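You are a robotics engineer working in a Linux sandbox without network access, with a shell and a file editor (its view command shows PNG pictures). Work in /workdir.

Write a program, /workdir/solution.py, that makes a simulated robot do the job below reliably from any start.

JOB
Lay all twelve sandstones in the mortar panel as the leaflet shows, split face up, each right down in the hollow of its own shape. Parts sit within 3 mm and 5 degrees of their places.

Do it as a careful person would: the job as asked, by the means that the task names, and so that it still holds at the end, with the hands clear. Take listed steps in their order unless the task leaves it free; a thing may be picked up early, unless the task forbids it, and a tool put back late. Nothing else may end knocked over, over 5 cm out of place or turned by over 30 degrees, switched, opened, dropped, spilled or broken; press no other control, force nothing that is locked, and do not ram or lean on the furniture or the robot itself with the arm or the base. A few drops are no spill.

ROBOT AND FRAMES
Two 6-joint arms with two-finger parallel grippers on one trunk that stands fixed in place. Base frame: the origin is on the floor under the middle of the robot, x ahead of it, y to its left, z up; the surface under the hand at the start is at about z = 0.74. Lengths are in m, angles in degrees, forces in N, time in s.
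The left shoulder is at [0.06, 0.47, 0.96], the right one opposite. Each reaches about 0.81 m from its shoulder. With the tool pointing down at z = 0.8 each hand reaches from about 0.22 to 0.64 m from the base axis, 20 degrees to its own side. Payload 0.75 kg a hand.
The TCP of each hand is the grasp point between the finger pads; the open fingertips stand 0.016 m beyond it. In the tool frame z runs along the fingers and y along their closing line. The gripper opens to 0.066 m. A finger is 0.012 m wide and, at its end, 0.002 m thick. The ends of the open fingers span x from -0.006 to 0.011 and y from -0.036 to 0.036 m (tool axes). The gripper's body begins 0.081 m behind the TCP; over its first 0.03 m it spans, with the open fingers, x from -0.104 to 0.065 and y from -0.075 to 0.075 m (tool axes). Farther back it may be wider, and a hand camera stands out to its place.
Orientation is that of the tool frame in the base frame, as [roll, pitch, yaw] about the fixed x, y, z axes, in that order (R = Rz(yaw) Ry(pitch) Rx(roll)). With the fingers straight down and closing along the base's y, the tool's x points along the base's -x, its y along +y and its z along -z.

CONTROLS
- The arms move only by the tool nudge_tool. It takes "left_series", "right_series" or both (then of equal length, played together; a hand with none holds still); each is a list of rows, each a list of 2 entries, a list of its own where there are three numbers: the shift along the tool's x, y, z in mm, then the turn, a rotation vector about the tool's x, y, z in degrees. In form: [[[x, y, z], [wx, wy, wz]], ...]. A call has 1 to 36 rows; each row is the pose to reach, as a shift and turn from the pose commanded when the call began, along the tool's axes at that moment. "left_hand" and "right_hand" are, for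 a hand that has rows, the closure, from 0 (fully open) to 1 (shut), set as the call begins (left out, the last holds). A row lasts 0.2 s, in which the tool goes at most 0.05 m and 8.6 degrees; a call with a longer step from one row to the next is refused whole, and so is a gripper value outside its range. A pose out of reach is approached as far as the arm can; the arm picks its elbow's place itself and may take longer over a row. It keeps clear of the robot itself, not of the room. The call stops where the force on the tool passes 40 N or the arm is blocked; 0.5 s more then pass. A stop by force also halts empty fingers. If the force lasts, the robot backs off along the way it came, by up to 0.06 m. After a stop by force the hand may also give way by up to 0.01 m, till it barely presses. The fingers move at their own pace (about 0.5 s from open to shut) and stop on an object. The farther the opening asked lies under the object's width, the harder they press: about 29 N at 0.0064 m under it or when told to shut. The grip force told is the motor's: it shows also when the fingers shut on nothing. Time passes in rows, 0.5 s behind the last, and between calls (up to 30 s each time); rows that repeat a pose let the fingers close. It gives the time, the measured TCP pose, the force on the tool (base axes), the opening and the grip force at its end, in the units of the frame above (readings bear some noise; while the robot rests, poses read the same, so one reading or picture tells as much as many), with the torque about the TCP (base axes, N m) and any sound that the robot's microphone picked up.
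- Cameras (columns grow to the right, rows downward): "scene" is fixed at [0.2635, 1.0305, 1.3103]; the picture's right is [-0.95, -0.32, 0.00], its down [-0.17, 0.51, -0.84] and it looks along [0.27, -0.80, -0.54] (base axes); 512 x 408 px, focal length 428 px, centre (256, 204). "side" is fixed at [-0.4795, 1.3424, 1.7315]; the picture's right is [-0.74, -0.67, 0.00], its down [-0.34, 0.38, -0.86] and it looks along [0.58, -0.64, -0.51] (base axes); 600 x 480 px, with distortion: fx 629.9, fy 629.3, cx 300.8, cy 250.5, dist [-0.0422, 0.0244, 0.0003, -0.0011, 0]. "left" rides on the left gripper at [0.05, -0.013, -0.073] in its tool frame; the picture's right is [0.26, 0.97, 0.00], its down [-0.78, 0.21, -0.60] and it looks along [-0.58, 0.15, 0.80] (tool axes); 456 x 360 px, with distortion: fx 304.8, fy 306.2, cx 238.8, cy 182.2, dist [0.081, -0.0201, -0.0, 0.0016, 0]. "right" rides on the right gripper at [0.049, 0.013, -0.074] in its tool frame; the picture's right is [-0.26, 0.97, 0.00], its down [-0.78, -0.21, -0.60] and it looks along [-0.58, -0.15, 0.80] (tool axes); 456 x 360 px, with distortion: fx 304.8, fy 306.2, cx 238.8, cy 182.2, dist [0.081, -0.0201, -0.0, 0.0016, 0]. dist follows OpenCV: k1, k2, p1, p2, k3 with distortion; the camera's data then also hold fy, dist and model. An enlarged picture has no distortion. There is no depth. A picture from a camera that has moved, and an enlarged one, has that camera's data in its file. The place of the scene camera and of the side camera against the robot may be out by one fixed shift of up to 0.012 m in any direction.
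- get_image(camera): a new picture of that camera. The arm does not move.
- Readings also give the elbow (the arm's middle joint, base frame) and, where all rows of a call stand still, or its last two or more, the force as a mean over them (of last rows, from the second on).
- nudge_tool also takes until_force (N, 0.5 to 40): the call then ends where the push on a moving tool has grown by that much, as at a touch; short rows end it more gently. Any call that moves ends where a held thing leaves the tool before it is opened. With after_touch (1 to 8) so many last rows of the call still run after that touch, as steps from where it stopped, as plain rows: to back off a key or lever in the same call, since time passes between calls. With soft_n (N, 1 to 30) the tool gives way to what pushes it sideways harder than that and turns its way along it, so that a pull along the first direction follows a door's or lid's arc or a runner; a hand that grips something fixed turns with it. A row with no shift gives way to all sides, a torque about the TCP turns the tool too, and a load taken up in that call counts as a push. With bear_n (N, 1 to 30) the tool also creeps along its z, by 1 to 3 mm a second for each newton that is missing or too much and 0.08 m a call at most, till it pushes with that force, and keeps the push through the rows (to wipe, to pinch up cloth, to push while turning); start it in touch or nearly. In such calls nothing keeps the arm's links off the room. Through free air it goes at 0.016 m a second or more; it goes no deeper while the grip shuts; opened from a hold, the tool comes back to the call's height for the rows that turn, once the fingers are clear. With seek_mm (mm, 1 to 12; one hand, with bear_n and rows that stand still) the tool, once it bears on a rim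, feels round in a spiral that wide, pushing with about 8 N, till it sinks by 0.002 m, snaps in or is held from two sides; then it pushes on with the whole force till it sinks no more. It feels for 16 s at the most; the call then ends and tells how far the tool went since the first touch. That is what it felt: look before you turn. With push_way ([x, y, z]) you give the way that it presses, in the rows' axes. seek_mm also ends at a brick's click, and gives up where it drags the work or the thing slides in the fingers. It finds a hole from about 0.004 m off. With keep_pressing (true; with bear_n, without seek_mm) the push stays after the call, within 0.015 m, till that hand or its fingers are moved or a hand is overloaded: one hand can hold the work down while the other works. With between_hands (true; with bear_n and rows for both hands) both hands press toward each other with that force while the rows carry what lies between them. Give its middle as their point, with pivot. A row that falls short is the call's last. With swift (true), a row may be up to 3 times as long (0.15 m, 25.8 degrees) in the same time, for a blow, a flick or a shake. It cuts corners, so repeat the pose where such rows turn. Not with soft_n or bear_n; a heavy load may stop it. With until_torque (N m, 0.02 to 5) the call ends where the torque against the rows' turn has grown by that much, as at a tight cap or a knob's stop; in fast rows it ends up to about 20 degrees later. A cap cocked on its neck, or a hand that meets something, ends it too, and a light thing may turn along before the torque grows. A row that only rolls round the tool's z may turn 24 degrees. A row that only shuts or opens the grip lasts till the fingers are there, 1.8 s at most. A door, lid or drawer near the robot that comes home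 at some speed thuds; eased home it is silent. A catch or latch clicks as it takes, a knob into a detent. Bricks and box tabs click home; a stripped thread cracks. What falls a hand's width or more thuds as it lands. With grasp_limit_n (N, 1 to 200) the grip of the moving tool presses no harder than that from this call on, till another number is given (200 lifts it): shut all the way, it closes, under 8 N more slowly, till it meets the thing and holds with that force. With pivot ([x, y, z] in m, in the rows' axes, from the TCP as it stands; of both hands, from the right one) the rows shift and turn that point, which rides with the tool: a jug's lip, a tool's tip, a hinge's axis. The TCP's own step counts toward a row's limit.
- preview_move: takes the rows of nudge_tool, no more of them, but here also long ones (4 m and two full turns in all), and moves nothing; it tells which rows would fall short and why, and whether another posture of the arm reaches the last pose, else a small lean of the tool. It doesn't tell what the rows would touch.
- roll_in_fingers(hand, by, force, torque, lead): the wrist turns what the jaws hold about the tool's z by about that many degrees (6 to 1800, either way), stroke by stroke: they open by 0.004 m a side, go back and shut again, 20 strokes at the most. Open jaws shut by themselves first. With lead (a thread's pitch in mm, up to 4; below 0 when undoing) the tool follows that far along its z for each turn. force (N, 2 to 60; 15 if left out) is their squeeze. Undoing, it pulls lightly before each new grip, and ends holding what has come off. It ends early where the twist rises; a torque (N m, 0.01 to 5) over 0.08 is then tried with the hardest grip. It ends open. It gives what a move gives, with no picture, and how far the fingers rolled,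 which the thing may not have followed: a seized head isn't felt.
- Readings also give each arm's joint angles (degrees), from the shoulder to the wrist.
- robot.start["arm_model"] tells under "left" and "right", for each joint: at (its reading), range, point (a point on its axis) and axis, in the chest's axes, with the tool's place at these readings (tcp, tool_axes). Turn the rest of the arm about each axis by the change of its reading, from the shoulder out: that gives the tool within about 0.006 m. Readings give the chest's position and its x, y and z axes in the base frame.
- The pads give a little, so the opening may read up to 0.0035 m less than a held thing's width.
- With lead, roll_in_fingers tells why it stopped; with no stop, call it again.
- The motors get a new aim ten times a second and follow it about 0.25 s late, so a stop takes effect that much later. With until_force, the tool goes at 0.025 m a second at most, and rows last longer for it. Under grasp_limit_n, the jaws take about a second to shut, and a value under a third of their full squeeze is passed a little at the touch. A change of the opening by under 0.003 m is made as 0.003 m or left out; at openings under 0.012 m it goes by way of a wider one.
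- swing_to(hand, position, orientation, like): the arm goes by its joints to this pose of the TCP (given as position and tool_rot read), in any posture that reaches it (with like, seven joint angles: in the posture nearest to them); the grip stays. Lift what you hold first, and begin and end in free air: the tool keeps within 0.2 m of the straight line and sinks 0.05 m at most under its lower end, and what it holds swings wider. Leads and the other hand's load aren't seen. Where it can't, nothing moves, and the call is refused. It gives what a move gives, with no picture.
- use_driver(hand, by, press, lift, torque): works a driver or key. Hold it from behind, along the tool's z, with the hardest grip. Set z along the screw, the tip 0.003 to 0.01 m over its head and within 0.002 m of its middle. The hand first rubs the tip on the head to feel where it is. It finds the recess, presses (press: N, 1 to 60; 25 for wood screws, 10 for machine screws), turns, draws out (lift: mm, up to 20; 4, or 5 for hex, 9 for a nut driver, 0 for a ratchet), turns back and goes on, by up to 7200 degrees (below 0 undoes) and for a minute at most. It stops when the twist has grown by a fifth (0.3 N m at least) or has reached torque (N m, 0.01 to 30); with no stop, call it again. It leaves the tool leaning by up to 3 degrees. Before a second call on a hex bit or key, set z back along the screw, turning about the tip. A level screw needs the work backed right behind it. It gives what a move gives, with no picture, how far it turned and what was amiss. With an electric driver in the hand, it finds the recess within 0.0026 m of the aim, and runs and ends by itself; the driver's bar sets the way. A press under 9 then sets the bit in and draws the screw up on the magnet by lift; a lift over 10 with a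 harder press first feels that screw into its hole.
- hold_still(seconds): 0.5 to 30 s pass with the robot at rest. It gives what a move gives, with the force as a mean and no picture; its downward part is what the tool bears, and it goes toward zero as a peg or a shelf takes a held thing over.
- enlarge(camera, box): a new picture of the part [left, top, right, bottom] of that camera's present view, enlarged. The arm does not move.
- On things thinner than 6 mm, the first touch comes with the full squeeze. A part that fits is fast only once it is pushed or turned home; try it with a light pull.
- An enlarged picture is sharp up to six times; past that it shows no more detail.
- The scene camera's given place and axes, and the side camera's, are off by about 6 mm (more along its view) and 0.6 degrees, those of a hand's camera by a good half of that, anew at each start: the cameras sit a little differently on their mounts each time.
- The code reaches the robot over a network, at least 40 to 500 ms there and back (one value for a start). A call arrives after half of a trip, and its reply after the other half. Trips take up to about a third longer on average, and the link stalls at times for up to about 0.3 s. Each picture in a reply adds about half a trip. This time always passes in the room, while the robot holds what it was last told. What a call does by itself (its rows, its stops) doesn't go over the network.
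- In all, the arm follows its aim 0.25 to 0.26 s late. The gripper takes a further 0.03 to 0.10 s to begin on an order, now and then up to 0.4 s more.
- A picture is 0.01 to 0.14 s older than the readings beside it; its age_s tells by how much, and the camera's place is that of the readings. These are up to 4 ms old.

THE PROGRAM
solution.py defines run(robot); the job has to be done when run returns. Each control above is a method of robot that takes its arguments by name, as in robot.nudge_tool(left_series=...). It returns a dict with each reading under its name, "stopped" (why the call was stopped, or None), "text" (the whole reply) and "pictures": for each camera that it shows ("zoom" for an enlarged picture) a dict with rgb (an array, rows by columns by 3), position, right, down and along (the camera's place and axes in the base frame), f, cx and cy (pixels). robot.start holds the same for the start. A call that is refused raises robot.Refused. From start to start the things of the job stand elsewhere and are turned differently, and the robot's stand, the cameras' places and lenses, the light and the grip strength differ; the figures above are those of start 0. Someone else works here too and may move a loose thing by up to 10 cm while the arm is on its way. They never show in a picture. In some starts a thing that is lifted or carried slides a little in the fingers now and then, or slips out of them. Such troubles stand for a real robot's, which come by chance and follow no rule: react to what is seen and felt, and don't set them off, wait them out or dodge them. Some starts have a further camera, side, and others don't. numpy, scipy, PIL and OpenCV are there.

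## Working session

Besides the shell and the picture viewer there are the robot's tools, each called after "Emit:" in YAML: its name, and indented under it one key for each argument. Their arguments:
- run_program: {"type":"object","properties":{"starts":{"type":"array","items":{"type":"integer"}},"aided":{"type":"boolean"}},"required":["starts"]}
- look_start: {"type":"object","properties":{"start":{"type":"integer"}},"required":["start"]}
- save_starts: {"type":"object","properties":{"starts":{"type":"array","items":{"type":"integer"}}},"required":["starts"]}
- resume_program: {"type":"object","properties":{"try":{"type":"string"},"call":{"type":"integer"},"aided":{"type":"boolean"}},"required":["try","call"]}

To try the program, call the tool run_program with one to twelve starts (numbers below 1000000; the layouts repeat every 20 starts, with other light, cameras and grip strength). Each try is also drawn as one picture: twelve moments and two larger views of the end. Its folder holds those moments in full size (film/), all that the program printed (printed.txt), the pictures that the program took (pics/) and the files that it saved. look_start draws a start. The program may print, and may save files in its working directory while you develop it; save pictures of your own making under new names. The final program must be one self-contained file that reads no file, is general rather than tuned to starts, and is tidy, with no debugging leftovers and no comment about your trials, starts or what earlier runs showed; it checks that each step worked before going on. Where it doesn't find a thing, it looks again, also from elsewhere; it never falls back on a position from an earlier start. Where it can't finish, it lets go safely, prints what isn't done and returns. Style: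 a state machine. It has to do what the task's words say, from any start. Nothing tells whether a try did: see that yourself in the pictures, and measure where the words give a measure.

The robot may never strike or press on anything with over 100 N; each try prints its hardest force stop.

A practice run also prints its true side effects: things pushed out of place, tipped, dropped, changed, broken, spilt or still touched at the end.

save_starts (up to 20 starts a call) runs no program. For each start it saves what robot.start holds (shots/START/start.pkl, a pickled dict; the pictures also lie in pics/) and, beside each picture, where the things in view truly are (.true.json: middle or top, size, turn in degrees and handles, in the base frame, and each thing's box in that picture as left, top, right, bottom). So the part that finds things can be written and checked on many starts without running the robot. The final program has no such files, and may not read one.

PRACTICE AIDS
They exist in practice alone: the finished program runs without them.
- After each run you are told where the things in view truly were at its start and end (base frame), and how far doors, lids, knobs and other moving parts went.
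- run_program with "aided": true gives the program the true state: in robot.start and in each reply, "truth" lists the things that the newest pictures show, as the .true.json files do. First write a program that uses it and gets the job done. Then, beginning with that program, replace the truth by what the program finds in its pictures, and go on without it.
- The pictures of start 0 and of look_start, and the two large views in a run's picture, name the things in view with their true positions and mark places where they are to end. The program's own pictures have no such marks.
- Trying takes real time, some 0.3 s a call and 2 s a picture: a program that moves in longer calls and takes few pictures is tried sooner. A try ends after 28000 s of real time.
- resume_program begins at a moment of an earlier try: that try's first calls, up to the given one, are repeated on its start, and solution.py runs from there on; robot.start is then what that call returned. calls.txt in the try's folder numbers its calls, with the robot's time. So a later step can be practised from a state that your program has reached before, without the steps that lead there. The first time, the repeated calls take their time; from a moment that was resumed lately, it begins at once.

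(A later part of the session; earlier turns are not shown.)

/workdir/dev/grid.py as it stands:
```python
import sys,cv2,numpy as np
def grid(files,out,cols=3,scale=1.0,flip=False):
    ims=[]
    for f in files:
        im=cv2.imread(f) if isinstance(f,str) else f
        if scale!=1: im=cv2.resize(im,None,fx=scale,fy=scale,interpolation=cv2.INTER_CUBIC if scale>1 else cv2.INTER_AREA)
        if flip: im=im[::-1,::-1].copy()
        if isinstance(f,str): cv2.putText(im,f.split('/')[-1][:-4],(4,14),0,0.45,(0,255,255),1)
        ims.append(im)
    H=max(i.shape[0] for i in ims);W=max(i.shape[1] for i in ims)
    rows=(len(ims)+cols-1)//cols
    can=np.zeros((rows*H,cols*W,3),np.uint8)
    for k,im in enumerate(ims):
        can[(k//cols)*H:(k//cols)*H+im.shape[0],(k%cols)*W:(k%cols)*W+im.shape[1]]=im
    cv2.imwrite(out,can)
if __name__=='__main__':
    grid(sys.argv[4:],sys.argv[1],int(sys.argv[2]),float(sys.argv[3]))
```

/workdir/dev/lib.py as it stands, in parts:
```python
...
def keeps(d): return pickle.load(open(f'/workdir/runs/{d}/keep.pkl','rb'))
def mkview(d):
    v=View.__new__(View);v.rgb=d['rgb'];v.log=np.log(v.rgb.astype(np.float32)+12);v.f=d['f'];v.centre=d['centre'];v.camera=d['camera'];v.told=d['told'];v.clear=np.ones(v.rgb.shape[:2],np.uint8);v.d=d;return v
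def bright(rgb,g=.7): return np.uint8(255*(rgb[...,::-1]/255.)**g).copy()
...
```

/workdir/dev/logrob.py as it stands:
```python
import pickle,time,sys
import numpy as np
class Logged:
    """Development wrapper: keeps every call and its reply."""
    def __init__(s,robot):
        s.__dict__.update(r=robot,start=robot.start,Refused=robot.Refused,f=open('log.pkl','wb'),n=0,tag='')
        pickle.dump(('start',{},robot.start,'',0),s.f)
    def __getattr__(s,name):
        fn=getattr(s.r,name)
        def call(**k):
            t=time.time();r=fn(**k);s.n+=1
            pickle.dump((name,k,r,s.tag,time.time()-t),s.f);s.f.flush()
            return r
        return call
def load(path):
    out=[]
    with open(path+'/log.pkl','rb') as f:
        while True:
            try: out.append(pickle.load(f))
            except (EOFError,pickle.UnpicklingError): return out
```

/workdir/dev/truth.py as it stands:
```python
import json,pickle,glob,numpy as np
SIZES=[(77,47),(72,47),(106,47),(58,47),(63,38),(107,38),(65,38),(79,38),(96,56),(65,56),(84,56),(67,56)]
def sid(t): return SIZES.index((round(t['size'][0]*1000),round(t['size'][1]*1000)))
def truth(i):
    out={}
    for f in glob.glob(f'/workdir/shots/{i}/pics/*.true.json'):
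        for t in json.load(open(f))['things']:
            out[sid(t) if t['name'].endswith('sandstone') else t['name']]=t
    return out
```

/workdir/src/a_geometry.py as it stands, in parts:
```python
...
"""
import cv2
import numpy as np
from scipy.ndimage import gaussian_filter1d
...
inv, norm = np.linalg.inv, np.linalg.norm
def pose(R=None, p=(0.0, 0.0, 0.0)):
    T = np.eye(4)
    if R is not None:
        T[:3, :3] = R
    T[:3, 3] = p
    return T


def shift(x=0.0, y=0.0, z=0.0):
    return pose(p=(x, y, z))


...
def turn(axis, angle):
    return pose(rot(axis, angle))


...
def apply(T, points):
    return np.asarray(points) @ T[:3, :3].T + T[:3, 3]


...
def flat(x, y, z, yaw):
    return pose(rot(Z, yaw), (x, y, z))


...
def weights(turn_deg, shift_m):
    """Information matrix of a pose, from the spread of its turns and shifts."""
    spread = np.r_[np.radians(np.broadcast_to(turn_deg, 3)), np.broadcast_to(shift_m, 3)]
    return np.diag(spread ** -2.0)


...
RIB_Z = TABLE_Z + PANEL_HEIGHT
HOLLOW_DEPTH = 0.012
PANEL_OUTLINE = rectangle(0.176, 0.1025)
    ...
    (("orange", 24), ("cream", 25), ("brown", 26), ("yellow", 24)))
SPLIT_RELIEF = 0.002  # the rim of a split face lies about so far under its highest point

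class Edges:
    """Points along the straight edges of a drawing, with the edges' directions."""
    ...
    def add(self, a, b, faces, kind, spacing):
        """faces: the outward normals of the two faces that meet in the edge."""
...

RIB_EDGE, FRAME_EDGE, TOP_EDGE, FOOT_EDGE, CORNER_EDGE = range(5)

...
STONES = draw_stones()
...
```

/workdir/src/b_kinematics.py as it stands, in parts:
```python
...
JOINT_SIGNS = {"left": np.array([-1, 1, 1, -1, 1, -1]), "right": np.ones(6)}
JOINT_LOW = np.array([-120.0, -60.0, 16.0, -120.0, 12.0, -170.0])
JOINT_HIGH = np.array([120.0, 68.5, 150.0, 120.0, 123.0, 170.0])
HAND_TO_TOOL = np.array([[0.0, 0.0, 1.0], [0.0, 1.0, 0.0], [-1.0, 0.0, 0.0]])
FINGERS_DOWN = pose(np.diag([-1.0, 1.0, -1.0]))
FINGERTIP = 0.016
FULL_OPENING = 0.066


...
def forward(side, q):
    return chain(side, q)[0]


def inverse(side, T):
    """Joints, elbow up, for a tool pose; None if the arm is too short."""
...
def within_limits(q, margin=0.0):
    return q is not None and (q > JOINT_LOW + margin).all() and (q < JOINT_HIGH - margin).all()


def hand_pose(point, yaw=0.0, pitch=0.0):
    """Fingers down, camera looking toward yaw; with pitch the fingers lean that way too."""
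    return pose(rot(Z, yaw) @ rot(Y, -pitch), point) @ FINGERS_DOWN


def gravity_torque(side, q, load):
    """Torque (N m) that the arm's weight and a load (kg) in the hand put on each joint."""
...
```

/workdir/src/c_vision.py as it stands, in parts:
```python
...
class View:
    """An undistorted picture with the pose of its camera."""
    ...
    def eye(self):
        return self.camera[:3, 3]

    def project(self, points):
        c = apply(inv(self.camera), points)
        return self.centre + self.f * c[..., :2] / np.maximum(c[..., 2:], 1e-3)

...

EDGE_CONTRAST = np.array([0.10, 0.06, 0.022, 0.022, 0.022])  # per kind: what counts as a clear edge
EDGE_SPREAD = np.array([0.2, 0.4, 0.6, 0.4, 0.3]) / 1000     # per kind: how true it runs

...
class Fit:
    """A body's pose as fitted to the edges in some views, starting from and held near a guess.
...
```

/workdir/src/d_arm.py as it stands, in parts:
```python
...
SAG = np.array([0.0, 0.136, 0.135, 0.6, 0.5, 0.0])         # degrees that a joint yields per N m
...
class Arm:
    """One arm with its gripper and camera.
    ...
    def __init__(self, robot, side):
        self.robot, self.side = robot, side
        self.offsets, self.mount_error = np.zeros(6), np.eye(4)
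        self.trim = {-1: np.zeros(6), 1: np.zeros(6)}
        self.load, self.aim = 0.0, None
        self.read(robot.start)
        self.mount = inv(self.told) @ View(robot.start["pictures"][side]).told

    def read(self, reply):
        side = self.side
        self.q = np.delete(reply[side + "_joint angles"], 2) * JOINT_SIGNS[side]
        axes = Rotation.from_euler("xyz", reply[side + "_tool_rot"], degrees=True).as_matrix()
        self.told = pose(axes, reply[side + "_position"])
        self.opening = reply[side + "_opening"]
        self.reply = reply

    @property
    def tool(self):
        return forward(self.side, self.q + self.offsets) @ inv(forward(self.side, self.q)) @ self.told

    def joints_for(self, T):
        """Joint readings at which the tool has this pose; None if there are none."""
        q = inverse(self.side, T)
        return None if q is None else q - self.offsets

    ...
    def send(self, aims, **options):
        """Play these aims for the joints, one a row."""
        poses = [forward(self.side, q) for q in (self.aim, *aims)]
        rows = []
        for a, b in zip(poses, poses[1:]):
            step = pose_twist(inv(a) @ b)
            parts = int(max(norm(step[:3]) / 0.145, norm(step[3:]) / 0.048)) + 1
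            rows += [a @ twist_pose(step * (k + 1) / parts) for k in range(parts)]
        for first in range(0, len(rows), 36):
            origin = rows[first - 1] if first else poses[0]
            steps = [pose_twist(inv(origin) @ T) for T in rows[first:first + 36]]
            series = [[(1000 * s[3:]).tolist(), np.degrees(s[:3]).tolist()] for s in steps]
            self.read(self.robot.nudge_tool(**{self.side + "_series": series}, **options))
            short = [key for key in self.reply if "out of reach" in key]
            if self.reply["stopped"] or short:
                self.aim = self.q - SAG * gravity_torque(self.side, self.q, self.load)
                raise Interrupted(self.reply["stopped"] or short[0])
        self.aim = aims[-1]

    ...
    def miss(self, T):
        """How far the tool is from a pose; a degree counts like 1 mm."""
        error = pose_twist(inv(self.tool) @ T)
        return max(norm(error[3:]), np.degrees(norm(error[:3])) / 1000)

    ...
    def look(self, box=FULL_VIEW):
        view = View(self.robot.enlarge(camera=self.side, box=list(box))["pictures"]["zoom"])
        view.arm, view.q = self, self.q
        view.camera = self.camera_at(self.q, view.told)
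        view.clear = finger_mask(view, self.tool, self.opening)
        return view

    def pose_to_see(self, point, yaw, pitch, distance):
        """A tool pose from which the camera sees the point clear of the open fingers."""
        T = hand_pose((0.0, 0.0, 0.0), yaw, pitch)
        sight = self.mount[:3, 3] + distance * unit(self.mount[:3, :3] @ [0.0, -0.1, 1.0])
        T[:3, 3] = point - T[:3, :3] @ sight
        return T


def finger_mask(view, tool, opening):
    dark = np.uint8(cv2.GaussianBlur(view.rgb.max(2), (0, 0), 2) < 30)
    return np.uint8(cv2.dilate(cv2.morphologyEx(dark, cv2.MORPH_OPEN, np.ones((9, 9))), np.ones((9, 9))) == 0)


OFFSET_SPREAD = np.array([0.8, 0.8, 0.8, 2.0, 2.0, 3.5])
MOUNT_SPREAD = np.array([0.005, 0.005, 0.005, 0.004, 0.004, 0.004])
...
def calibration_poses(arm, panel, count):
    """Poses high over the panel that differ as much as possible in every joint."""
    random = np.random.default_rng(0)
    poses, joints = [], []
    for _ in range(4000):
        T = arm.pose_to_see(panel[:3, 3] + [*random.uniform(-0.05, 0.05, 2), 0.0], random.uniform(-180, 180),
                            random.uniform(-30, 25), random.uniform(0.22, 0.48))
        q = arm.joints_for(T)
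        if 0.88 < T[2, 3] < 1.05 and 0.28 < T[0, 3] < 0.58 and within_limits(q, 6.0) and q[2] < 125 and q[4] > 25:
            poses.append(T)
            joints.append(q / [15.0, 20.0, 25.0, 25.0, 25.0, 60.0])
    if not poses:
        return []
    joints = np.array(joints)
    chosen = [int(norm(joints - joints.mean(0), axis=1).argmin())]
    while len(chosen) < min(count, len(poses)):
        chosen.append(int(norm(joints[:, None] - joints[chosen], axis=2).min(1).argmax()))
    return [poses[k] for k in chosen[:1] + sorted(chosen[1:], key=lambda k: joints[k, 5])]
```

View /workdir/view/a.png

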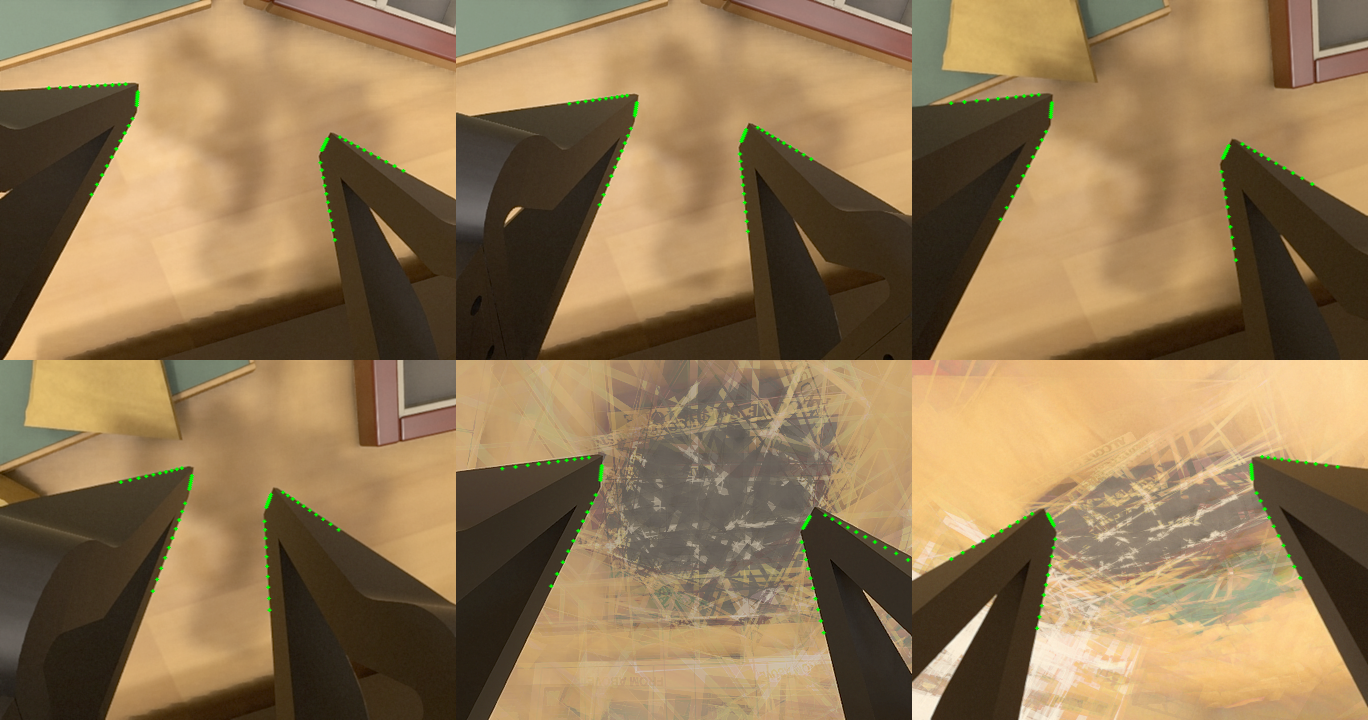

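```bash
cd /workdir/dev; python - <<'E'
from lib import *
L=load('/workdir/runs/005_start10')
for i,(n,k,r,tag,dt) in enumerate(L):
    if n=='nudge_tool' and r['stopped']:
        for n,k,r,tag,dt in L[i-3:i+3]:
            print(n,k.get('left_hand'),len(k.get('left_series',[])),r['t'],r['left_position'],r['left_opening'],r['left_grasp_force'],r['left_contact_force'],r['stopped'],[ (a,b) for a,b in r.items() if not a.startswith(('left_','right_','chest')) and a not in('text','t','stopped','pictures')])
print(sum(x[4] for x in L if x[0]=='nudge_tool')/sum(x[0]=='nudge_tool' for x in L),sum(x[4] for x in L if x[0]=='enlarge')/sum(x[0]=='enlarge' for x in L))
for d in('005_start0','005_start10'):
  for tag,k in keeps(d):
    if tag=='move' and k['tag']=='fine' and d=='005_start0' and k['load']>0:
        print(len(k['path']),'move',k['path'][-1]-k['q0'],'err',k['q']-k['path'][-1],'lag',k['q']-k['aim'])
E
```

```text
nudge_tool None 13 210.6 [0.5357, 0.1853, 0.7857] 0.0658 0.1 [0.3, 0.5, 1.2] None [("left joints allow a turn about the tool's z of", [200.0, -150.0])]
nudge_tool None 7 213.2 [0.5347, 0.1865, 0.772] 0.0658 0.1 [-5.2, 2.1, 1.3] None [("left joints allow a turn about the tool's z of", [200.0, -150.0])]
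nudge_tool 1.0 5 215.3 [0.5342, 0.1851, 0.772] 0.0587 24.3 [-6.2, 3.2, 0.8] None [("left joints allow a turn about the tool's z of", [200.0, -150.0])]
nudge_tool None 24 220.0 [0.5217, 0.2149, 0.7766] 0.0072 24.1 [-1.1, -0.6, 0.5] stopped in row 17 (left hand): the held thing left the tool; the commanded pose is now the measured one [("left joints allow a turn about the tool's z of", [200.0, -150.0]), ('stopped in row 17 (left hand)', 'the held thing left the tool; the commanded pose is now the measured one')]
nudge_tool None 4 221.9 [0.5217, 0.2149, 0.7766] 0.0072 24.0 [-0.5, 1.7, 0.1] None [("left joints allow a turn about the tool's z of", [200.0, -150.0])]
nudge_tool 0.0 4 224.1 [0.5214, 0.2141, 0.7767] 0.066 0.0 [1.1, -0.2, -0.2] None [("left joints allow a turn about the tool's z of", [200.0, -150.0])]
2.3346800192808495 1.101092605363755
19 move [ 0.19 -5.69 -2.5  -0.25  7.84  0.29] err [ 0.11  0.29 -0.2  -0.05  0.16  0.61] lag [-0.16  2.42  0.87  0.01  0.04  0.13]
9 move [ 0.08  1.77  1.63  0.16 -3.59  0.55] err [ 0.02 -0.17  0.37  0.04 -0.21  0.35] lag [-0.29  0.7   0.75 -0.05 -0.12 -0.15]
3 move [-0.02  0.17 -0.37 -0.04  0.21 -0.35] err [ 0.12  0.13  0.07  0.04 -0.01 -0.05] lag [-0.19  0.92  1.16 -0.05 -0.09  0.46]
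3 move [-0.12 -0.13 -0.07 -0.04  0.01  0.05] err [-0.18  0.13  0.07  0.14 -0.11 -0.45] lag [ 0.22  2.39  1.21  0.05 -0.19  0.06]
3 move [ 0.18 -0.13 -0.07 -0.14  0.11  0.45] err [-0.08  0.13 -0.73 -0.06  0.49  0.15] lag [-0.34  2.48  0.47  0.01  0.38 -0.11]
3 move [ 0.08 -0.13  0.73  0.06 -0.49 -0.15] err [ 0.02  0.03  0.07 -0.06 -0.31 -0.25] lag [-0.34  2.48  0.65  0.01 -0.37  0.19]
8 move [-0.01  1.19  1.75 -0.09 -3.62  0.37] err [ 0.11  0.21 -0.85  0.09  0.72 -0.37] lag [-0.24  1.05 -0.23  0.12  0.46 -0.51]
3 move [-0.11 -0.21  0.85 -0.09 -0.72  0.37] err [ 0.01  0.21 -0.65 -0.01  0.32  0.33] lag [ 0.29  2.66 -0.28  0.09  0.31 -0.07]
3 move [-0.01 -0.21  0.65  0.01 -0.32 -0.33] err [-0.09  0.21 -0.45 -0.01  0.22  0.23] lag [ 0.19  2.8  -0.33  0.09  0.43  0.52]
3 move [ 0.09 -0.21  0.45  0.01 -0.22 -0.23] err [-0.09  0.11 -0.05  0.09  0.02 -0.37] lag [-0.41  2.84 -0.18  0.19  0.34  0.03]
3 move [ 0.09 -0.11  0.05 -0.09 -0.02  0.37] err [ 0.11 -0.39  0.65 -0.11 -0.38 -0.17] lag [-0.27  2.44  0.52 -0.01 -0.06 -0.34]
3 move [-0.08  1.18 -2.27  0.06  2.13  0.28] err [ 0.08 -0.28  0.47 -0.06 -0.33  0.22] lag [ 0.38  0.72  1.4  -0.14 -0.21 -0.07]
3 move [-0.08  0.28 -0.47  0.06  0.33 -0.22] err [-0.02 -0.18  0.37 -0.06 -0.33  0.22] lag [ 0.33  0.62  1.55 -0.18 -0.44  0.38]
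14 move [ 0.02  1.72  0.05  0.06 -1.63 -0.22] err [-0.22 -0.42 -0.95  0.14  0.13 -0.18] lag [ 0.13  0.26  0.65 -0.02  0.5   0.12]
19 move [-0.01 -7.81 -2.15 -0.15  9.81 -0.38] err [-0.09 -0.09 -0.05 -0.35 -0.21  0.38] lag [ 0.18  1.55  1.09 -0.06 -0.25  0.46]
9 move [ 0.08  2.2   1.31  0.06 -3.27 -0.23] err [ 0.32 -0.    0.19 -0.26 -0.23  0.23] lag [-0.2   0.5   0.37  0.06  0.    0.27]
3 move [-0.32  0.   -0.19  0.26  0.23 -0.23] err [ 0.02 -0.    0.09  0.14 -0.23 -0.07] lag [ 0.33  0.5   1.27  0.12 -0.25  0.13]
8 move [-0.26  1.83  0.87  0.13 -2.97  0.06] err [-0.04  0.07  0.13 -0.03 -0.03 -0.06] lag [ 0.27  0.58  0.42  0.04  0.05 -0.05]
3 move [ 0.04 -0.07 -0.13  0.03  0.03  0.06] err [-0.04 -0.13 -0.07 -0.13 -0.53  0.14] lag [ 0.27  1.76  1.18 -0.06 -0.45  0.11]
3 move [ 0.04  0.13  0.07  0.13  0.53 -0.14] err [-0.04  0.07 -0.07 -0.13  0.37  0.04] lag [ 0.27  0.66  0.27 -0.05  0.14  0.21]
3 move [ 0.04 -0.07  0.07  0.13 -0.37 -0.04] err [-0.04  0.07  0.03 -0.13  0.07  0.04] lag [ 0.27  1.87  0.32 -0.14  0.13  0.21]
3 move [ 0.04 -0.07 -0.03  0.13 -0.07 -0.04] err [-0.04  0.07  0.03 -0.13  0.17  0.04] lag [ 0.27  1.91  0.32 -0.23  0.28  0.21]
6 move [-0.12  2.79 -4.92  0.43  5.47 -0.29] err [-0.08 -0.09 -0.08  0.17 -0.17 -0.11] lag [ 0.16  0.55  1.15 -0.03 -0.19  0.13]
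3 move [ 0.08  0.09  0.08 -0.17  0.17  0.11] err [ 0.02  0.01 -0.08 -0.13  0.23 -0.11] lag [-0.26  0.6   0.25  0.13  0.13 -0.01]
3 move [-0.02 -0.01  0.08  0.13 -0.23  0.11] err [ 0.02  0.11 -0.08  0.17 -0.07 -0.11] lag [-0.26  0.7   0.2   0.09  0.06 -0.09]
3 move [-0.02 -0.11  0.08 -0.17  0.07  0.11] err [ 0.02  0.11 -0.08 -0.13  0.43 -0.01] lag [-0.26  2.01  0.14  0.04  0.45 -0.06]
3 move [-0.02 -0.11  0.08  0.13 -0.43  0.01] err [ 0.12  0.11  0.02 -0.13 -0.17  0.09] lag [-0.16  2.09  0.18 -0.09 -0.03  0.04]
13 move [-0.12  1.73  0.26  0.15 -1.95 -0.12] err [ 0.12 -0.73  0.24 -0.05  0.25  0.02] lag [ 0.31 -0.1   0.38 -0.11  0.21  0.13]
18 move [-0.03 -8.42 -1.88  0.05 10.06  0.04] err [ 0.03 -0.18  0.08  0.05 -0.06 -0.44] lag [ 0.32  1.45  1.15 -0.01 -0.24 -0.03]
10 move [ 0.05  2.    1.62  0.05 -3.58 -0.17] err [-0.15 -0.1  -0.42  0.05  0.48 -0.23] lag [ 0.2   0.71  0.08 -0.01  0.35  0.14]
3 move [ 0.15  0.1   0.42 -0.05 -0.48  0.23] err [-0.15 -0.1  -0.02  0.05  0.08 -0.13] lag [-0.4   0.67  0.19 -0.01  0.2  -0.36]
3 move [ 0.15  0.1   0.02 -0.05 -0.08  0.13] err [-0.05 -0.1   0.08  0.05 -0.02 -0.03] lag [-0.4   0.59  0.29 -0.01  0.15 -0.37]
8 move [ 0.06  1.54  1.05 -0.04 -2.69  0.09] err [ 0.14  0.16 -0.15  0.14  0.29  0.01] lag [-0.28  0.76  0.07  0.09  0.45 -0.36]
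3 move [-0.14 -0.16  0.15 -0.14 -0.29 -0.01] err [-0.36  0.06  0.55 -0.16 -0.51  0.11] lag [-0.05  2.19  0.66 -0.07 -0.15 -0.26]
4 move [ 0.36 -0.06 -0.55  0.16  0.51 -0.11] err [-0.06 -0.14  0.05 -0.16 -0.01 -0.09] lag [-0.34  1.99  1.28 -0.28 -0.2   0.11]
3 move [ 0.06  0.14 -0.05  0.16  0.01  0.09] err [ 0.04  0.06 -0.35  0.04  0.29  0.01] lag [-0.34  0.81  0.88 -0.15  0.1  -0.36]
3 move [-0.04 -0.06  0.35 -0.04 -0.29 -0.01] err [ 0.04  0.06  0.55  0.24 -0.61  0.01] lag [-0.34  0.81  0.87  0.05 -0.5  -0.36]
8 move [ -0.01   6.94 -13.59  -0.33  12.17   0.16] err [ 0.11 -0.44  0.39  0.13 -0.17  0.44] lag [-0.24  0.36  1.66  0.12 -0.44  0.07]
3 move [-0.11  0.44 -0.39 -0.13  0.17 -0.44] err [ 0.11 -0.14  0.19  0.03 -0.27  0.04] lag [ 0.17  0.41  1.71  0.1  -0.61  0.2 ]
3 move [-0.11  0.14 -0.19 -0.03  0.27 -0.04] err [ 0.11  0.06 -0.21  0.13  0.13  0.04] lag [ 0.25  0.55  1.4   0.2  -0.44  0.2 ]
3 move [-0.11 -0.06  0.21 -0.13 -0.13 -0.04] err [ 0.11  0.26  0.39 -0.07 -0.37  0.04] lag [ 0.32  0.75  1.02  0.02 -0.61  0.2 ]
4 move [-0.11 -0.26 -0.39  0.07  0.37 -0.04] err [ 0.01  0.26 -0.51 -0.07  0.53  0.04] lag [ 0.31  2.49  0.94 -0.27  0.1   0.2 ]
14 move [-0.01  1.19  0.97  0.07 -2.44 -0.05] err [-0.19 -0.29 -0.97  0.23  1.64 -0.15] lag [ 0.11  0.21 -0.13 -0.01  1.13 -0.  ]
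```

View /workdir/runs/005_start10/film.png

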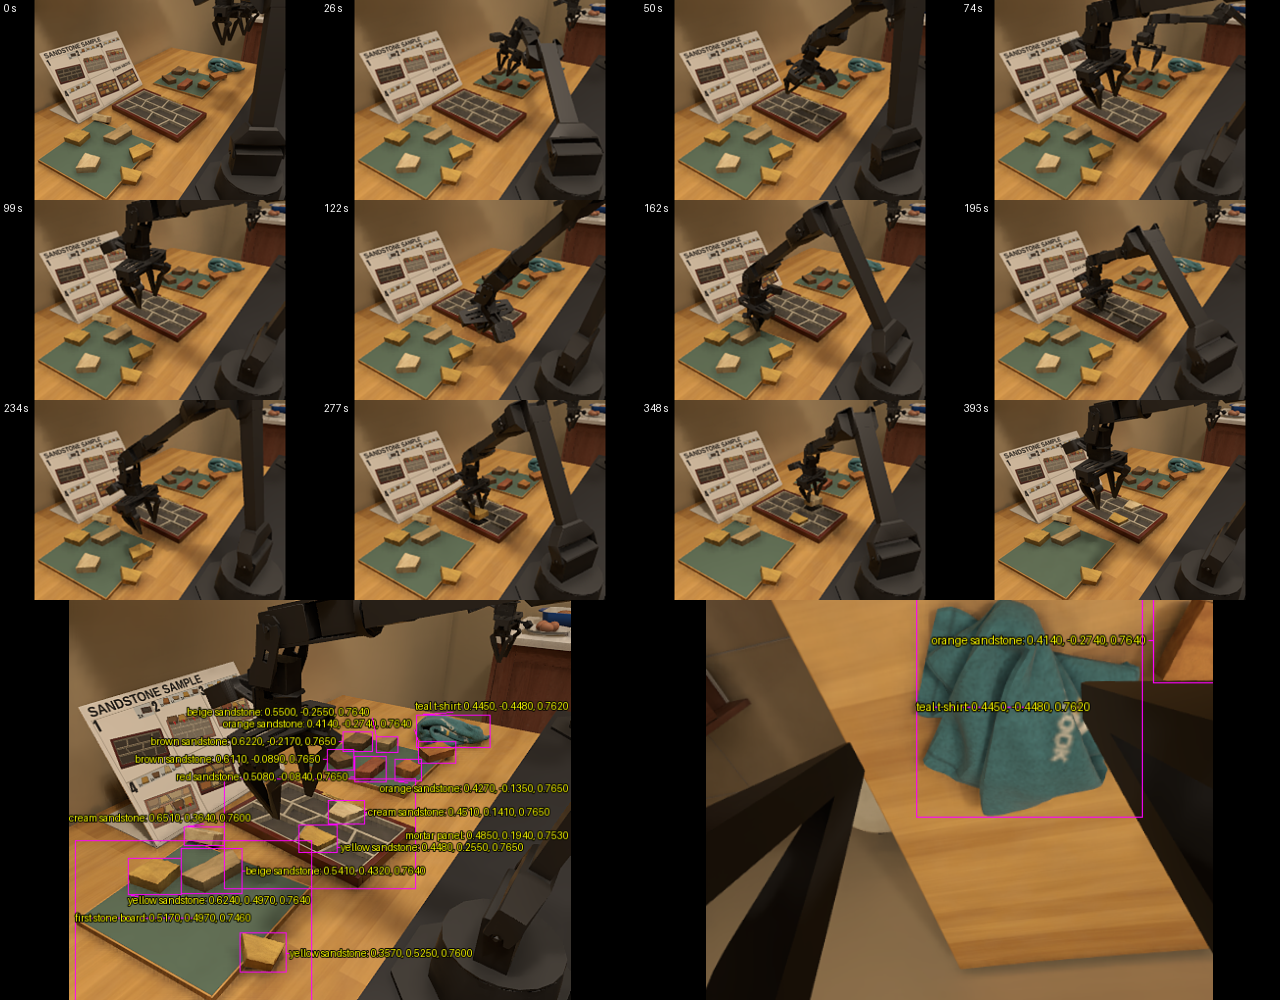

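```bash
cd /workdir/dev; python - <<'E'
from lib import *
R=[]
for d in('005_start0','005_start10'):
  for tag,k in keeps(d):
    if tag=='move' and k['tag']=='fine':
        R.append((k['q'],k['q']-k['q0'],k['q']-k['aim'],k['load'],len(k['path']),k['aim']-k['aim0']))
for lo,hi in((10,35),(35,55),(55,80),(80,130)):
    rr=[r for r in R if lo<r[0][2]<=hi and r[4]<8];print('q3',lo,hi,len(rr))
    for j in range(6):
        o=[]
        for sg in(1,-1):
            e=np.array([r[2][j] for r in rr if r[1][j]*sg>.15]);o.append('n%2d %5.2f +-%.2f'%(len(e),e.mean(),e.std()) if len(e) else '-')
        print('  ',j+1,o)
for r in [r for r in R if r[0][2]>55 and r[4]<5][:22]: print(int(r[0][2]),'daim',r[5],'moved',r[1],'lag',r[2])
E
```

```text
q3 10 35 0
   1 ['-', '-']
   2 ['-', '-']
   3 ['-', '-']
   4 ['-', '-']
   5 ['-', '-']
   6 ['-', '-']
q3 35 55 6
   1 ['n 1  0.01 +-0.00', '-']
   2 ['n 3  0.57 +-0.14', 'n 2  1.82 +-0.23']
   3 ['n 1  1.02 +-0.00', 'n 5  1.48 +-0.34']
   4 ['-', 'n 2 -0.03 +-0.05']
   5 ['n 4 -0.26 +-0.26', 'n 1 -0.61 +-0.00']
   6 ['-', 'n 1  0.20 +-0.00']
q3 55 80 52
   1 ['n 7 -0.24 +-0.07', 'n 8  0.22 +-0.13']
   2 ['n12  0.64 +-0.46', 'n11  1.84 +-0.98']
   3 ['n14  0.29 +-0.40', 'n16  0.86 +-0.27']
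   4 ['n10 -0.03 +-0.09', 'n10 -0.02 +-0.08']
   5 ['n17 -0.01 +-0.20', 'n22  0.12 +-0.36']
   6 ['n15 -0.22 +-0.20', 'n15  0.19 +-0.17']
q3 80 130 38
   1 ['n 1 -0.46 +-0.00', 'n 4  0.22 +-0.08']
   2 ['n12  0.43 +-0.21', 'n12  1.68 +-0.28']
   3 ['n 8  0.19 +-0.16', 'n13  0.86 +-0.22']
   4 ['n11  0.14 +-0.17', 'n 8  0.16 +-0.14']
   5 ['n13  0.08 +-0.17', 'n14 -0.05 +-0.21']
   6 ['n11 -0.28 +-0.41', 'n13  0.07 +-0.17']
78 daim [ 0.07 -1.6   0.07  0.   -0.11  0.95] moved [ 0.1 -0.2  0.4  0.1 -0.6  0.2] lag [-0.3   2.06  0.15  0.15 -0.07 -0.45]
78 daim [ 0.   -0.05 -1.05  0.    0.51  0.  ] moved [ 0.2 -0.1 -0.3 -0.3  0.5  0.4] lag [-0.1   2.01  0.9  -0.15 -0.08 -0.05]
78 daim [-0.53  0.    0.    0.24 -0.28 -0.82] moved [ 0.   0.  -0.1  0.3  0.  -0.2] lag [ 0.43  2.01  0.8  -0.09  0.2   0.57]
78 daim [-0.15  0.    0.87  0.   -0.09 -0.1 ] moved [-0.2  0.   0.1  0.  -0.3 -0.2] lag [ 0.38  2.01  0.02 -0.09 -0.01  0.46]
57 daim [ 0.    0.08 -0.71  0.    0.16 -1.01] moved [ 0.1  0.3 -0.3  0.   0.2 -0.4] lag [-0.19  0.92  1.16 -0.05 -0.09  0.46]
57 daim [-0.71 -1.47 -0.05  0.    0.    0.  ] moved [-0.3  0.   0.   0.1 -0.1 -0.4] lag [ 0.22  2.39  1.21  0.05 -0.19  0.06]
56 daim [ 0.66 -0.09 -0.05 -0.16  0.03  0.77] moved [ 0.1  0.  -0.8 -0.2  0.6  0.6] lag [-0.34  2.48  0.47  0.01  0.38 -0.11]
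57 daim [ 0.1  -0.09  0.62  0.   -0.05 -0.69] moved [ 0.1 -0.1  0.8  0.  -0.8 -0.4] lag [-0.34  2.48  0.65  0.01 -0.37  0.19]
58 daim [-0.63 -1.6   0.25 -0.07 -0.25  0.27] moved [-0.1  0.   0.2 -0.1 -0.4  0.7] lag [ 0.29  2.66 -0.28  0.09  0.31 -0.07]
58 daim [ 0.   -0.14  0.25  0.   -0.23 -0.7 ] moved [-0.1  0.   0.2  0.  -0.1 -0.1] lag [ 0.19  2.8  -0.33  0.09  0.43  0.52]
59 daim [ 0.6  -0.14  0.25  0.   -0.1  -0.11] moved [ 0.  -0.1  0.4  0.1 -0.2 -0.6] lag [-0.41  2.84 -0.18  0.19  0.34  0.03]
59 daim [ 0.06 -0.1   0.    0.01  0.    0.57] moved [ 0.2 -0.5  0.7 -0.2 -0.4  0.2] lag [-0.27  2.44  0.52 -0.01 -0.06 -0.34]
57 daim [-0.64  2.62 -2.68  0.12  1.95  0.23] moved [ 0.   0.9 -1.8  0.   1.8  0.5] lag [ 0.38  0.72  1.4  -0.14 -0.21 -0.07]
57 daim [-0.06  0.2  -0.25  0.04  0.23 -0.45] moved [-0.1  0.1 -0.1  0.   0.   0. ] lag [ 0.33  0.62  1.55 -0.18 -0.44  0.38]
73 daim [0.   0.   0.   0.   0.   0.03] moved [0. 0. 0. 0. 0. 0.] lag [ 0.18  1.47  0.06 -0.01 -0.14 -0.2 ]
110 daim [-0.94  2.49  1.28  0.   -0.87 -0.25] moved [-0.2  1.2  0.5 -0.1 -1.1  0. ] lag [0.28 0.13 0.09 0.23 0.08 0.19]
110 daim [ 0.   -2.24 -1.14  0.    0.62 -0.06] moved [ 0.  -1.1 -0.1  0.1  0.5 -0.2] lag [ 0.28  1.28  1.14  0.33 -0.04  0.04]
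110 daim [ 0.    1.99 -0.26  0.    0.    0.29] moved [ 0.   1.  -0.3 -0.2 -0.2  0. ] lag [ 0.28  0.28  1.09  0.13 -0.24 -0.25]
86 daim [-0.82  0.   -1.01  0.34  0.25 -0.16] moved [-0.3  0.  -0.1  0.4  0.  -0.3] lag [ 0.33  0.5   1.27  0.12 -0.25  0.13]
87 daim [ 0.   -1.38 -0.96  0.    0.    0.04] moved [ 0.  -0.2 -0.2 -0.1 -0.5  0.2] lag [ 0.27  1.76  1.18 -0.06 -0.45  0.11]
87 daim [ 0.    1.3   0.91 -0.01  0.31 -0.2 ] moved [ 0.   0.2  0.   0.   0.9 -0.1] lag [ 0.27  0.66  0.27 -0.05  0.14  0.21]
87 daim [ 0.   -1.21  0.05  0.09 -0.29  0.  ] moved [ 0.   0.   0.1  0.  -0.3  0. ] lag [ 0.27  1.87  0.32 -0.14  0.13  0.21]
```

```bash
cd /workdir/dev; python - <<'E'
from lib import *
s=pickle.load(open('/workdir/shots/0/start.pkl','rb'))
m=s['arm_model']['right'];print(m if isinstance(m,list) else {k:v for k,v in m.items()})
E
cat > t_reach2.py <<'E'
from lib import *
# least roll (deg) that each hollow needs, per arm
def need(side,seat,st,pmax,off,lim):
    for roll in range(0,21,2):
        for sg in(1,-1):
          for fl in(0,180):
            for pit in (pmax,25,15,0,-15,-25):
              for x in(-off,off):
                G=hand_pose((x,st.mid_y,st.height-.009),fl,pit)@shift(0,0,-.0136)
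                W=seat@turn(X,sg*roll)@G
                ok=True
                for z in(0,.04):
                    q=inverse(side,shift(z=z)@W)
                    ok&=within_limits(q) and q[1]<lim[0] and q[2]>lim[1]
                if ok: return roll
    return 99
for i in range(20):
    tp=truth(i)['mortar panel'];P=flat(*tp['centre'][:2],RIB_Z,tp['yaw'])
    o=[]
    for st in STONES:
        a,b=[need(s,P@st.seat,st,32,.008,(66,24)) for s in('left','right')];o.append('%2d'%a if a<=b else 'R%d'%b)
    print(i,' '.join(o))
E
python t_reach2.py
```

```text
{'at': [51.23, 13.08, 0.0, 85.03, -0.01, 83.07, 50.91], 'range': [[-175.0, 175.0], [-104.0, 70.0], [0.0, 0.0], [2.0, 178.0], [-175.0, 175.0], [-105.0, 126.0], [-175.0, 175.0]], 'point': [[0.06, -0.47, -0.0481], [0.06, -0.47, 0.0], [0.06, -0.47, 0.0], [0.1388, -0.3719, 0.2787], [0.2628, -0.2175, 0.2505], [0.3248, -0.1403, 0.2364], [0.3235, -0.142, 0.1317]], 'axis': [[0.0, 0.0, 1.0], [-0.7797, 0.6262, 0.0], [0.0, 0.0, 0.0], [-0.7797, 0.6262, 0.0], [0.6199, 0.7719, -0.141], [-0.7797, 0.6262, -0.0001], [-0.0128, -0.0161, -0.9998]], 'slides': [False, False, False, False, False, False, False], 'tcp': [0.3223, -0.1435, 0.0367], 'tool_axes': [[-0.9999, -0.0047, 0.0121], [-0.0049, 0.9999, -0.016], [-0.012, -0.0161, -0.9998]]}
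0  0  0  0  0  0  0  0  0  0  0  0  0
1  0  0  0  0  0  0  0  0  0  0  0  0
2  0  0  0  0  0  0  0  0  0  0  0  0
3  0  0  0  0  0  0  0  0  0  0  0  0
4  6  0  0  0  0  0  0  0  0  0  0  0
5  0  0  0  0  0  0  0  0  0  0  0  0
6  0  0  0  8  0  0  0  0  0  0  0  0
7  0  0  0  8  0  0  0  0  0  0  0  0
8 99 R2  0  0 12  0  0  0  0  0  0  0
9  0  0  0  0  0  0  0  0  0  0  0  0
10  0  0  0  0  0  0  0  0  0  0  0  0
11  0  0  0  0  0  0  0  0  0  0  0  0
12  0  0  0  0  0  0  0  0  0  0  0  0
13  0  0  0  0  0  0  0  0  0  0  0  0
14  0  0  0  8  0  0  0  0  0  0  0  0
15  0  0  0 R6  0  0  0  0  0  0  0  0
16  0  0  0  0  0  0  0  0  0  0  0  0
17  0  0  0  0  0  0  0  0  0  0  0  0
18  0  0  0  0  0  0  0  0  0  0  0  0
19  0  0  0  0  0  0  0  0  0  0  0  4
```

```bash
cd /workdir; python - <<'E'
p='src/a_geometry.py';s=open(p).read()
s=s.replace('HOLLOW_DEPTH = 0.012','HOLLOW_DEPTH = 0.013').replace('SPLIT_RELIEF = 0.002 ','SPLIT_RELIEF = 0.0005 ')
s=s.replace('RIB_EDGE, FRAME_EDGE, TOP_EDGE, FOOT_EDGE, CORNER_EDGE = range(5)','RIB_EDGE, FRAME_EDGE, TOP_EDGE, FOOT_EDGE, CORNER_EDGE, FINGER_EDGE = range(6)')
open(p,'w').write(s)
p='src/c_vision.py';s=open(p).read()
s=s.replace('[0.10, 0.06, 0.022, 0.022, 0.022]','[0.10, 0.06, 0.022, 0.022, 0.022, 0.2]').replace('[0.2, 0.4, 0.6, 0.4, 0.3]','[0.2, 0.4, 0.6, 0.4, 0.3, 0.3]')
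open(p,'w').write(s)
p='src/b_kinematics.py';s=open(p).read()
s=s.replace('''FINGERTIP = 0.016
FULL_OPENING = 0.066
''','')
s=s.replace("JOINT_LOW = np.array([-120.0, -60.0, 16.0, -120.0, 12.0, -170.0])","JOINT_LOW = np.array([-120.0, -60.0, 18.0, -120.0, 12.0, -172.0])").replace("123.0, 170.0]","123.0, 172.0]")
s=s.rstrip()+'''


# The hand frame has the tool's axes and its origin midway between the fingertips.
FINGERTIPS = np.array([0.0025, 0.0, 0.0136])
FULL_OPENING = 0.066


def finger_section(back):
    """Corners of a finger so far behind its tip; y runs outward from its inner face."""
    return np.array([[x, y, -back] for x in (0.0047 + 0.24 * back, -0.0047 - 0.326 * back)
                     for y in (0.083 * back, 0.0018 + 0.312 * back)])


def both_fingers(points, opening):
    return [(points + [0.0, opening / 2, 0.0]) * [1, way, 1] for way in (-1, 1)]


FINGER = np.r_[finger_section(0.0), finger_section(0.068)]
KNUCKLE = np.array([[x, y, z] for x, z in ((-0.025, -0.05), (0.02, -0.046), (0.031, -0.056), (0.031, -0.068))
                    for y in (0.006, 0.04)])


class OpenFingers:
    """The edges of the open fingers that their camera sees against the background."""

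    def __init__(self):
        self.edges = Edges()
        for tip, root in zip(both_fingers(finger_section(0.0), FULL_OPENING),
                             both_fingers(finger_section(0.03), FULL_OPENING)):
            for a, b in ((tip[0], tip[2]), (tip[1], root[1]), (tip[2], root[2])):
                self.edges.add(a, b, (-Z, -Z), FINGER_EDGE, 0.003)

'''
open(p,'w').write(s+'\n')
p='src/d_arm.py';s=open(p).read()
a=s.index('def finger_mask');b=s.index('OFFSET_SPREAD')
s=s[:a]+s[b:]
s=s.replace('''        view.clear = finger_mask(view, self.tool, self.opening)
        return view
''','''        view.opening = self.opening
        self.mask_fingers(view)
        return view

    def mask_fingers(self, view, margin=0.0015):
        hand = view.camera @ inv(self.mount) @ inv(self.mount_error) @ self.tips
        view.clear[:] = 1
        for part in both_fingers(FINGER, view.opening) + both_fingers(KNUCKLE, view.opening):
            hull = cv2.convexHull(np.int32(np.clip(view.project(apply(hand, part)), -9999, 9999)))
            cv2.fillConvexPoly(view.clear, hull, 0)
            cv2.polylines(view.clear, [hull], True, 0, int(2 * margin * view.f / 0.09) + 1)

    def find_fingers(self, views):
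        """Locate the fingertips in some of this camera's views; whether that worked."""
        in_hand = [copy.copy(view) for view in views]
        for view in in_hand:
            view.camera, view.clear = self.mount_error @ self.mount, np.ones_like(view.clear)
        fit = Fit(OpenFingers(), in_hand, shift(*FINGERTIPS), weights(0.2, 0.006), (0.008, 0.005, 0.003, 0.0015))
        self.tips = shift(*fit.pose[:3, 3])
        return fit.support
''')
s=s.replace('''        self.offsets, self.mount_error = np.zeros(6), np.eye(4)
''','''        self.offsets, self.mount_error, self.tips = np.zeros(6), np.eye(4), shift(*FINGERTIPS)
''')
s=s.replace('''    def tool(self):
        return forward(self.side, self.q + self.offsets) @ inv(forward(self.side, self.q)) @ self.told
''','''    def hand(self):
        side, q = self.side, self.q
        return forward(side, q + self.offsets) @ inv(forward(side, q)) @ self.told @ self.tips
''').replace('q = inverse(self.side, T)\n        return None','q = inverse(self.side, T @ inv(self.tips))\n        return None').replace('inv(self.tool)','inv(self.hand)')
s=s.replace("sight = self.mount[:3, 3] + distance","sight = self.mount[:3, 3] - FINGERTIPS + distance")
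s=s.replace('''                self.aim = self.q - SAG * gravity_torque(self.side, self.q, self.load)
''','''                self.aim = self.q.copy()
''')
s=s.replace('0.88 < T[2, 3] < 1.05','0.865 < T[2, 3] < 1.04')
open(p,'w').write(s)
p='src/a_geometry.py';s=open(p).read();s=s.replace('import cv2\n','import copy\n\nimport cv2\n',1);open(p,'w').write(s)
E
cd dev; cat > t_mask.py <<'E'
from lib import *
class Fake: pass
ims=[]
for d in('005_start0','005_start10'):
    L=load('/workdir/runs/'+d);rb=Fake();rb.start=L[0][2];a=Arm(rb,'left')
    K=[k['v'] for t,k in keeps(d) if t=='fingers'];a.mount_error=K[0]['mount_error']
    V=[View(r['pictures']['zoom']) for n,k,r,t,_ in L if n=='enlarge'][:8]
    print(a.find_fingers(V),a.tips[:3,3]*1000)
    for k in K[:4]:
        v=mkview(k);v.opening=k['opening'];a.mask_fingers(v);im=bright(v.rgb,.5)
        cv2.drawContours(im,cv2.findContours(v.clear,cv2.RETR_LIST,cv2.CHAIN_APPROX_NONE)[0],-1,(0,255,0),1);ims.append(im)
    a=Arm(rb,'right');V=[View(r['pictures']['zoom']) for n,k,r,t,_ in L if n=='enlarge'][8:16];print(a.find_fingers(V),a.tips[:3,3]*1000)
grid(ims,'/workdir/view/a.png',4,.8)
E
python t_mask.py
```

```text
0.8327496069941919 [ 3.58  0.82 13.48]
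0.8559537254388466 [ 4.51  0.02 13.65]
0.8293208543643719 [ 2.82  0.16 13.37]
0.8434270879876854 [ 8.21 -1.03 16.87]
```

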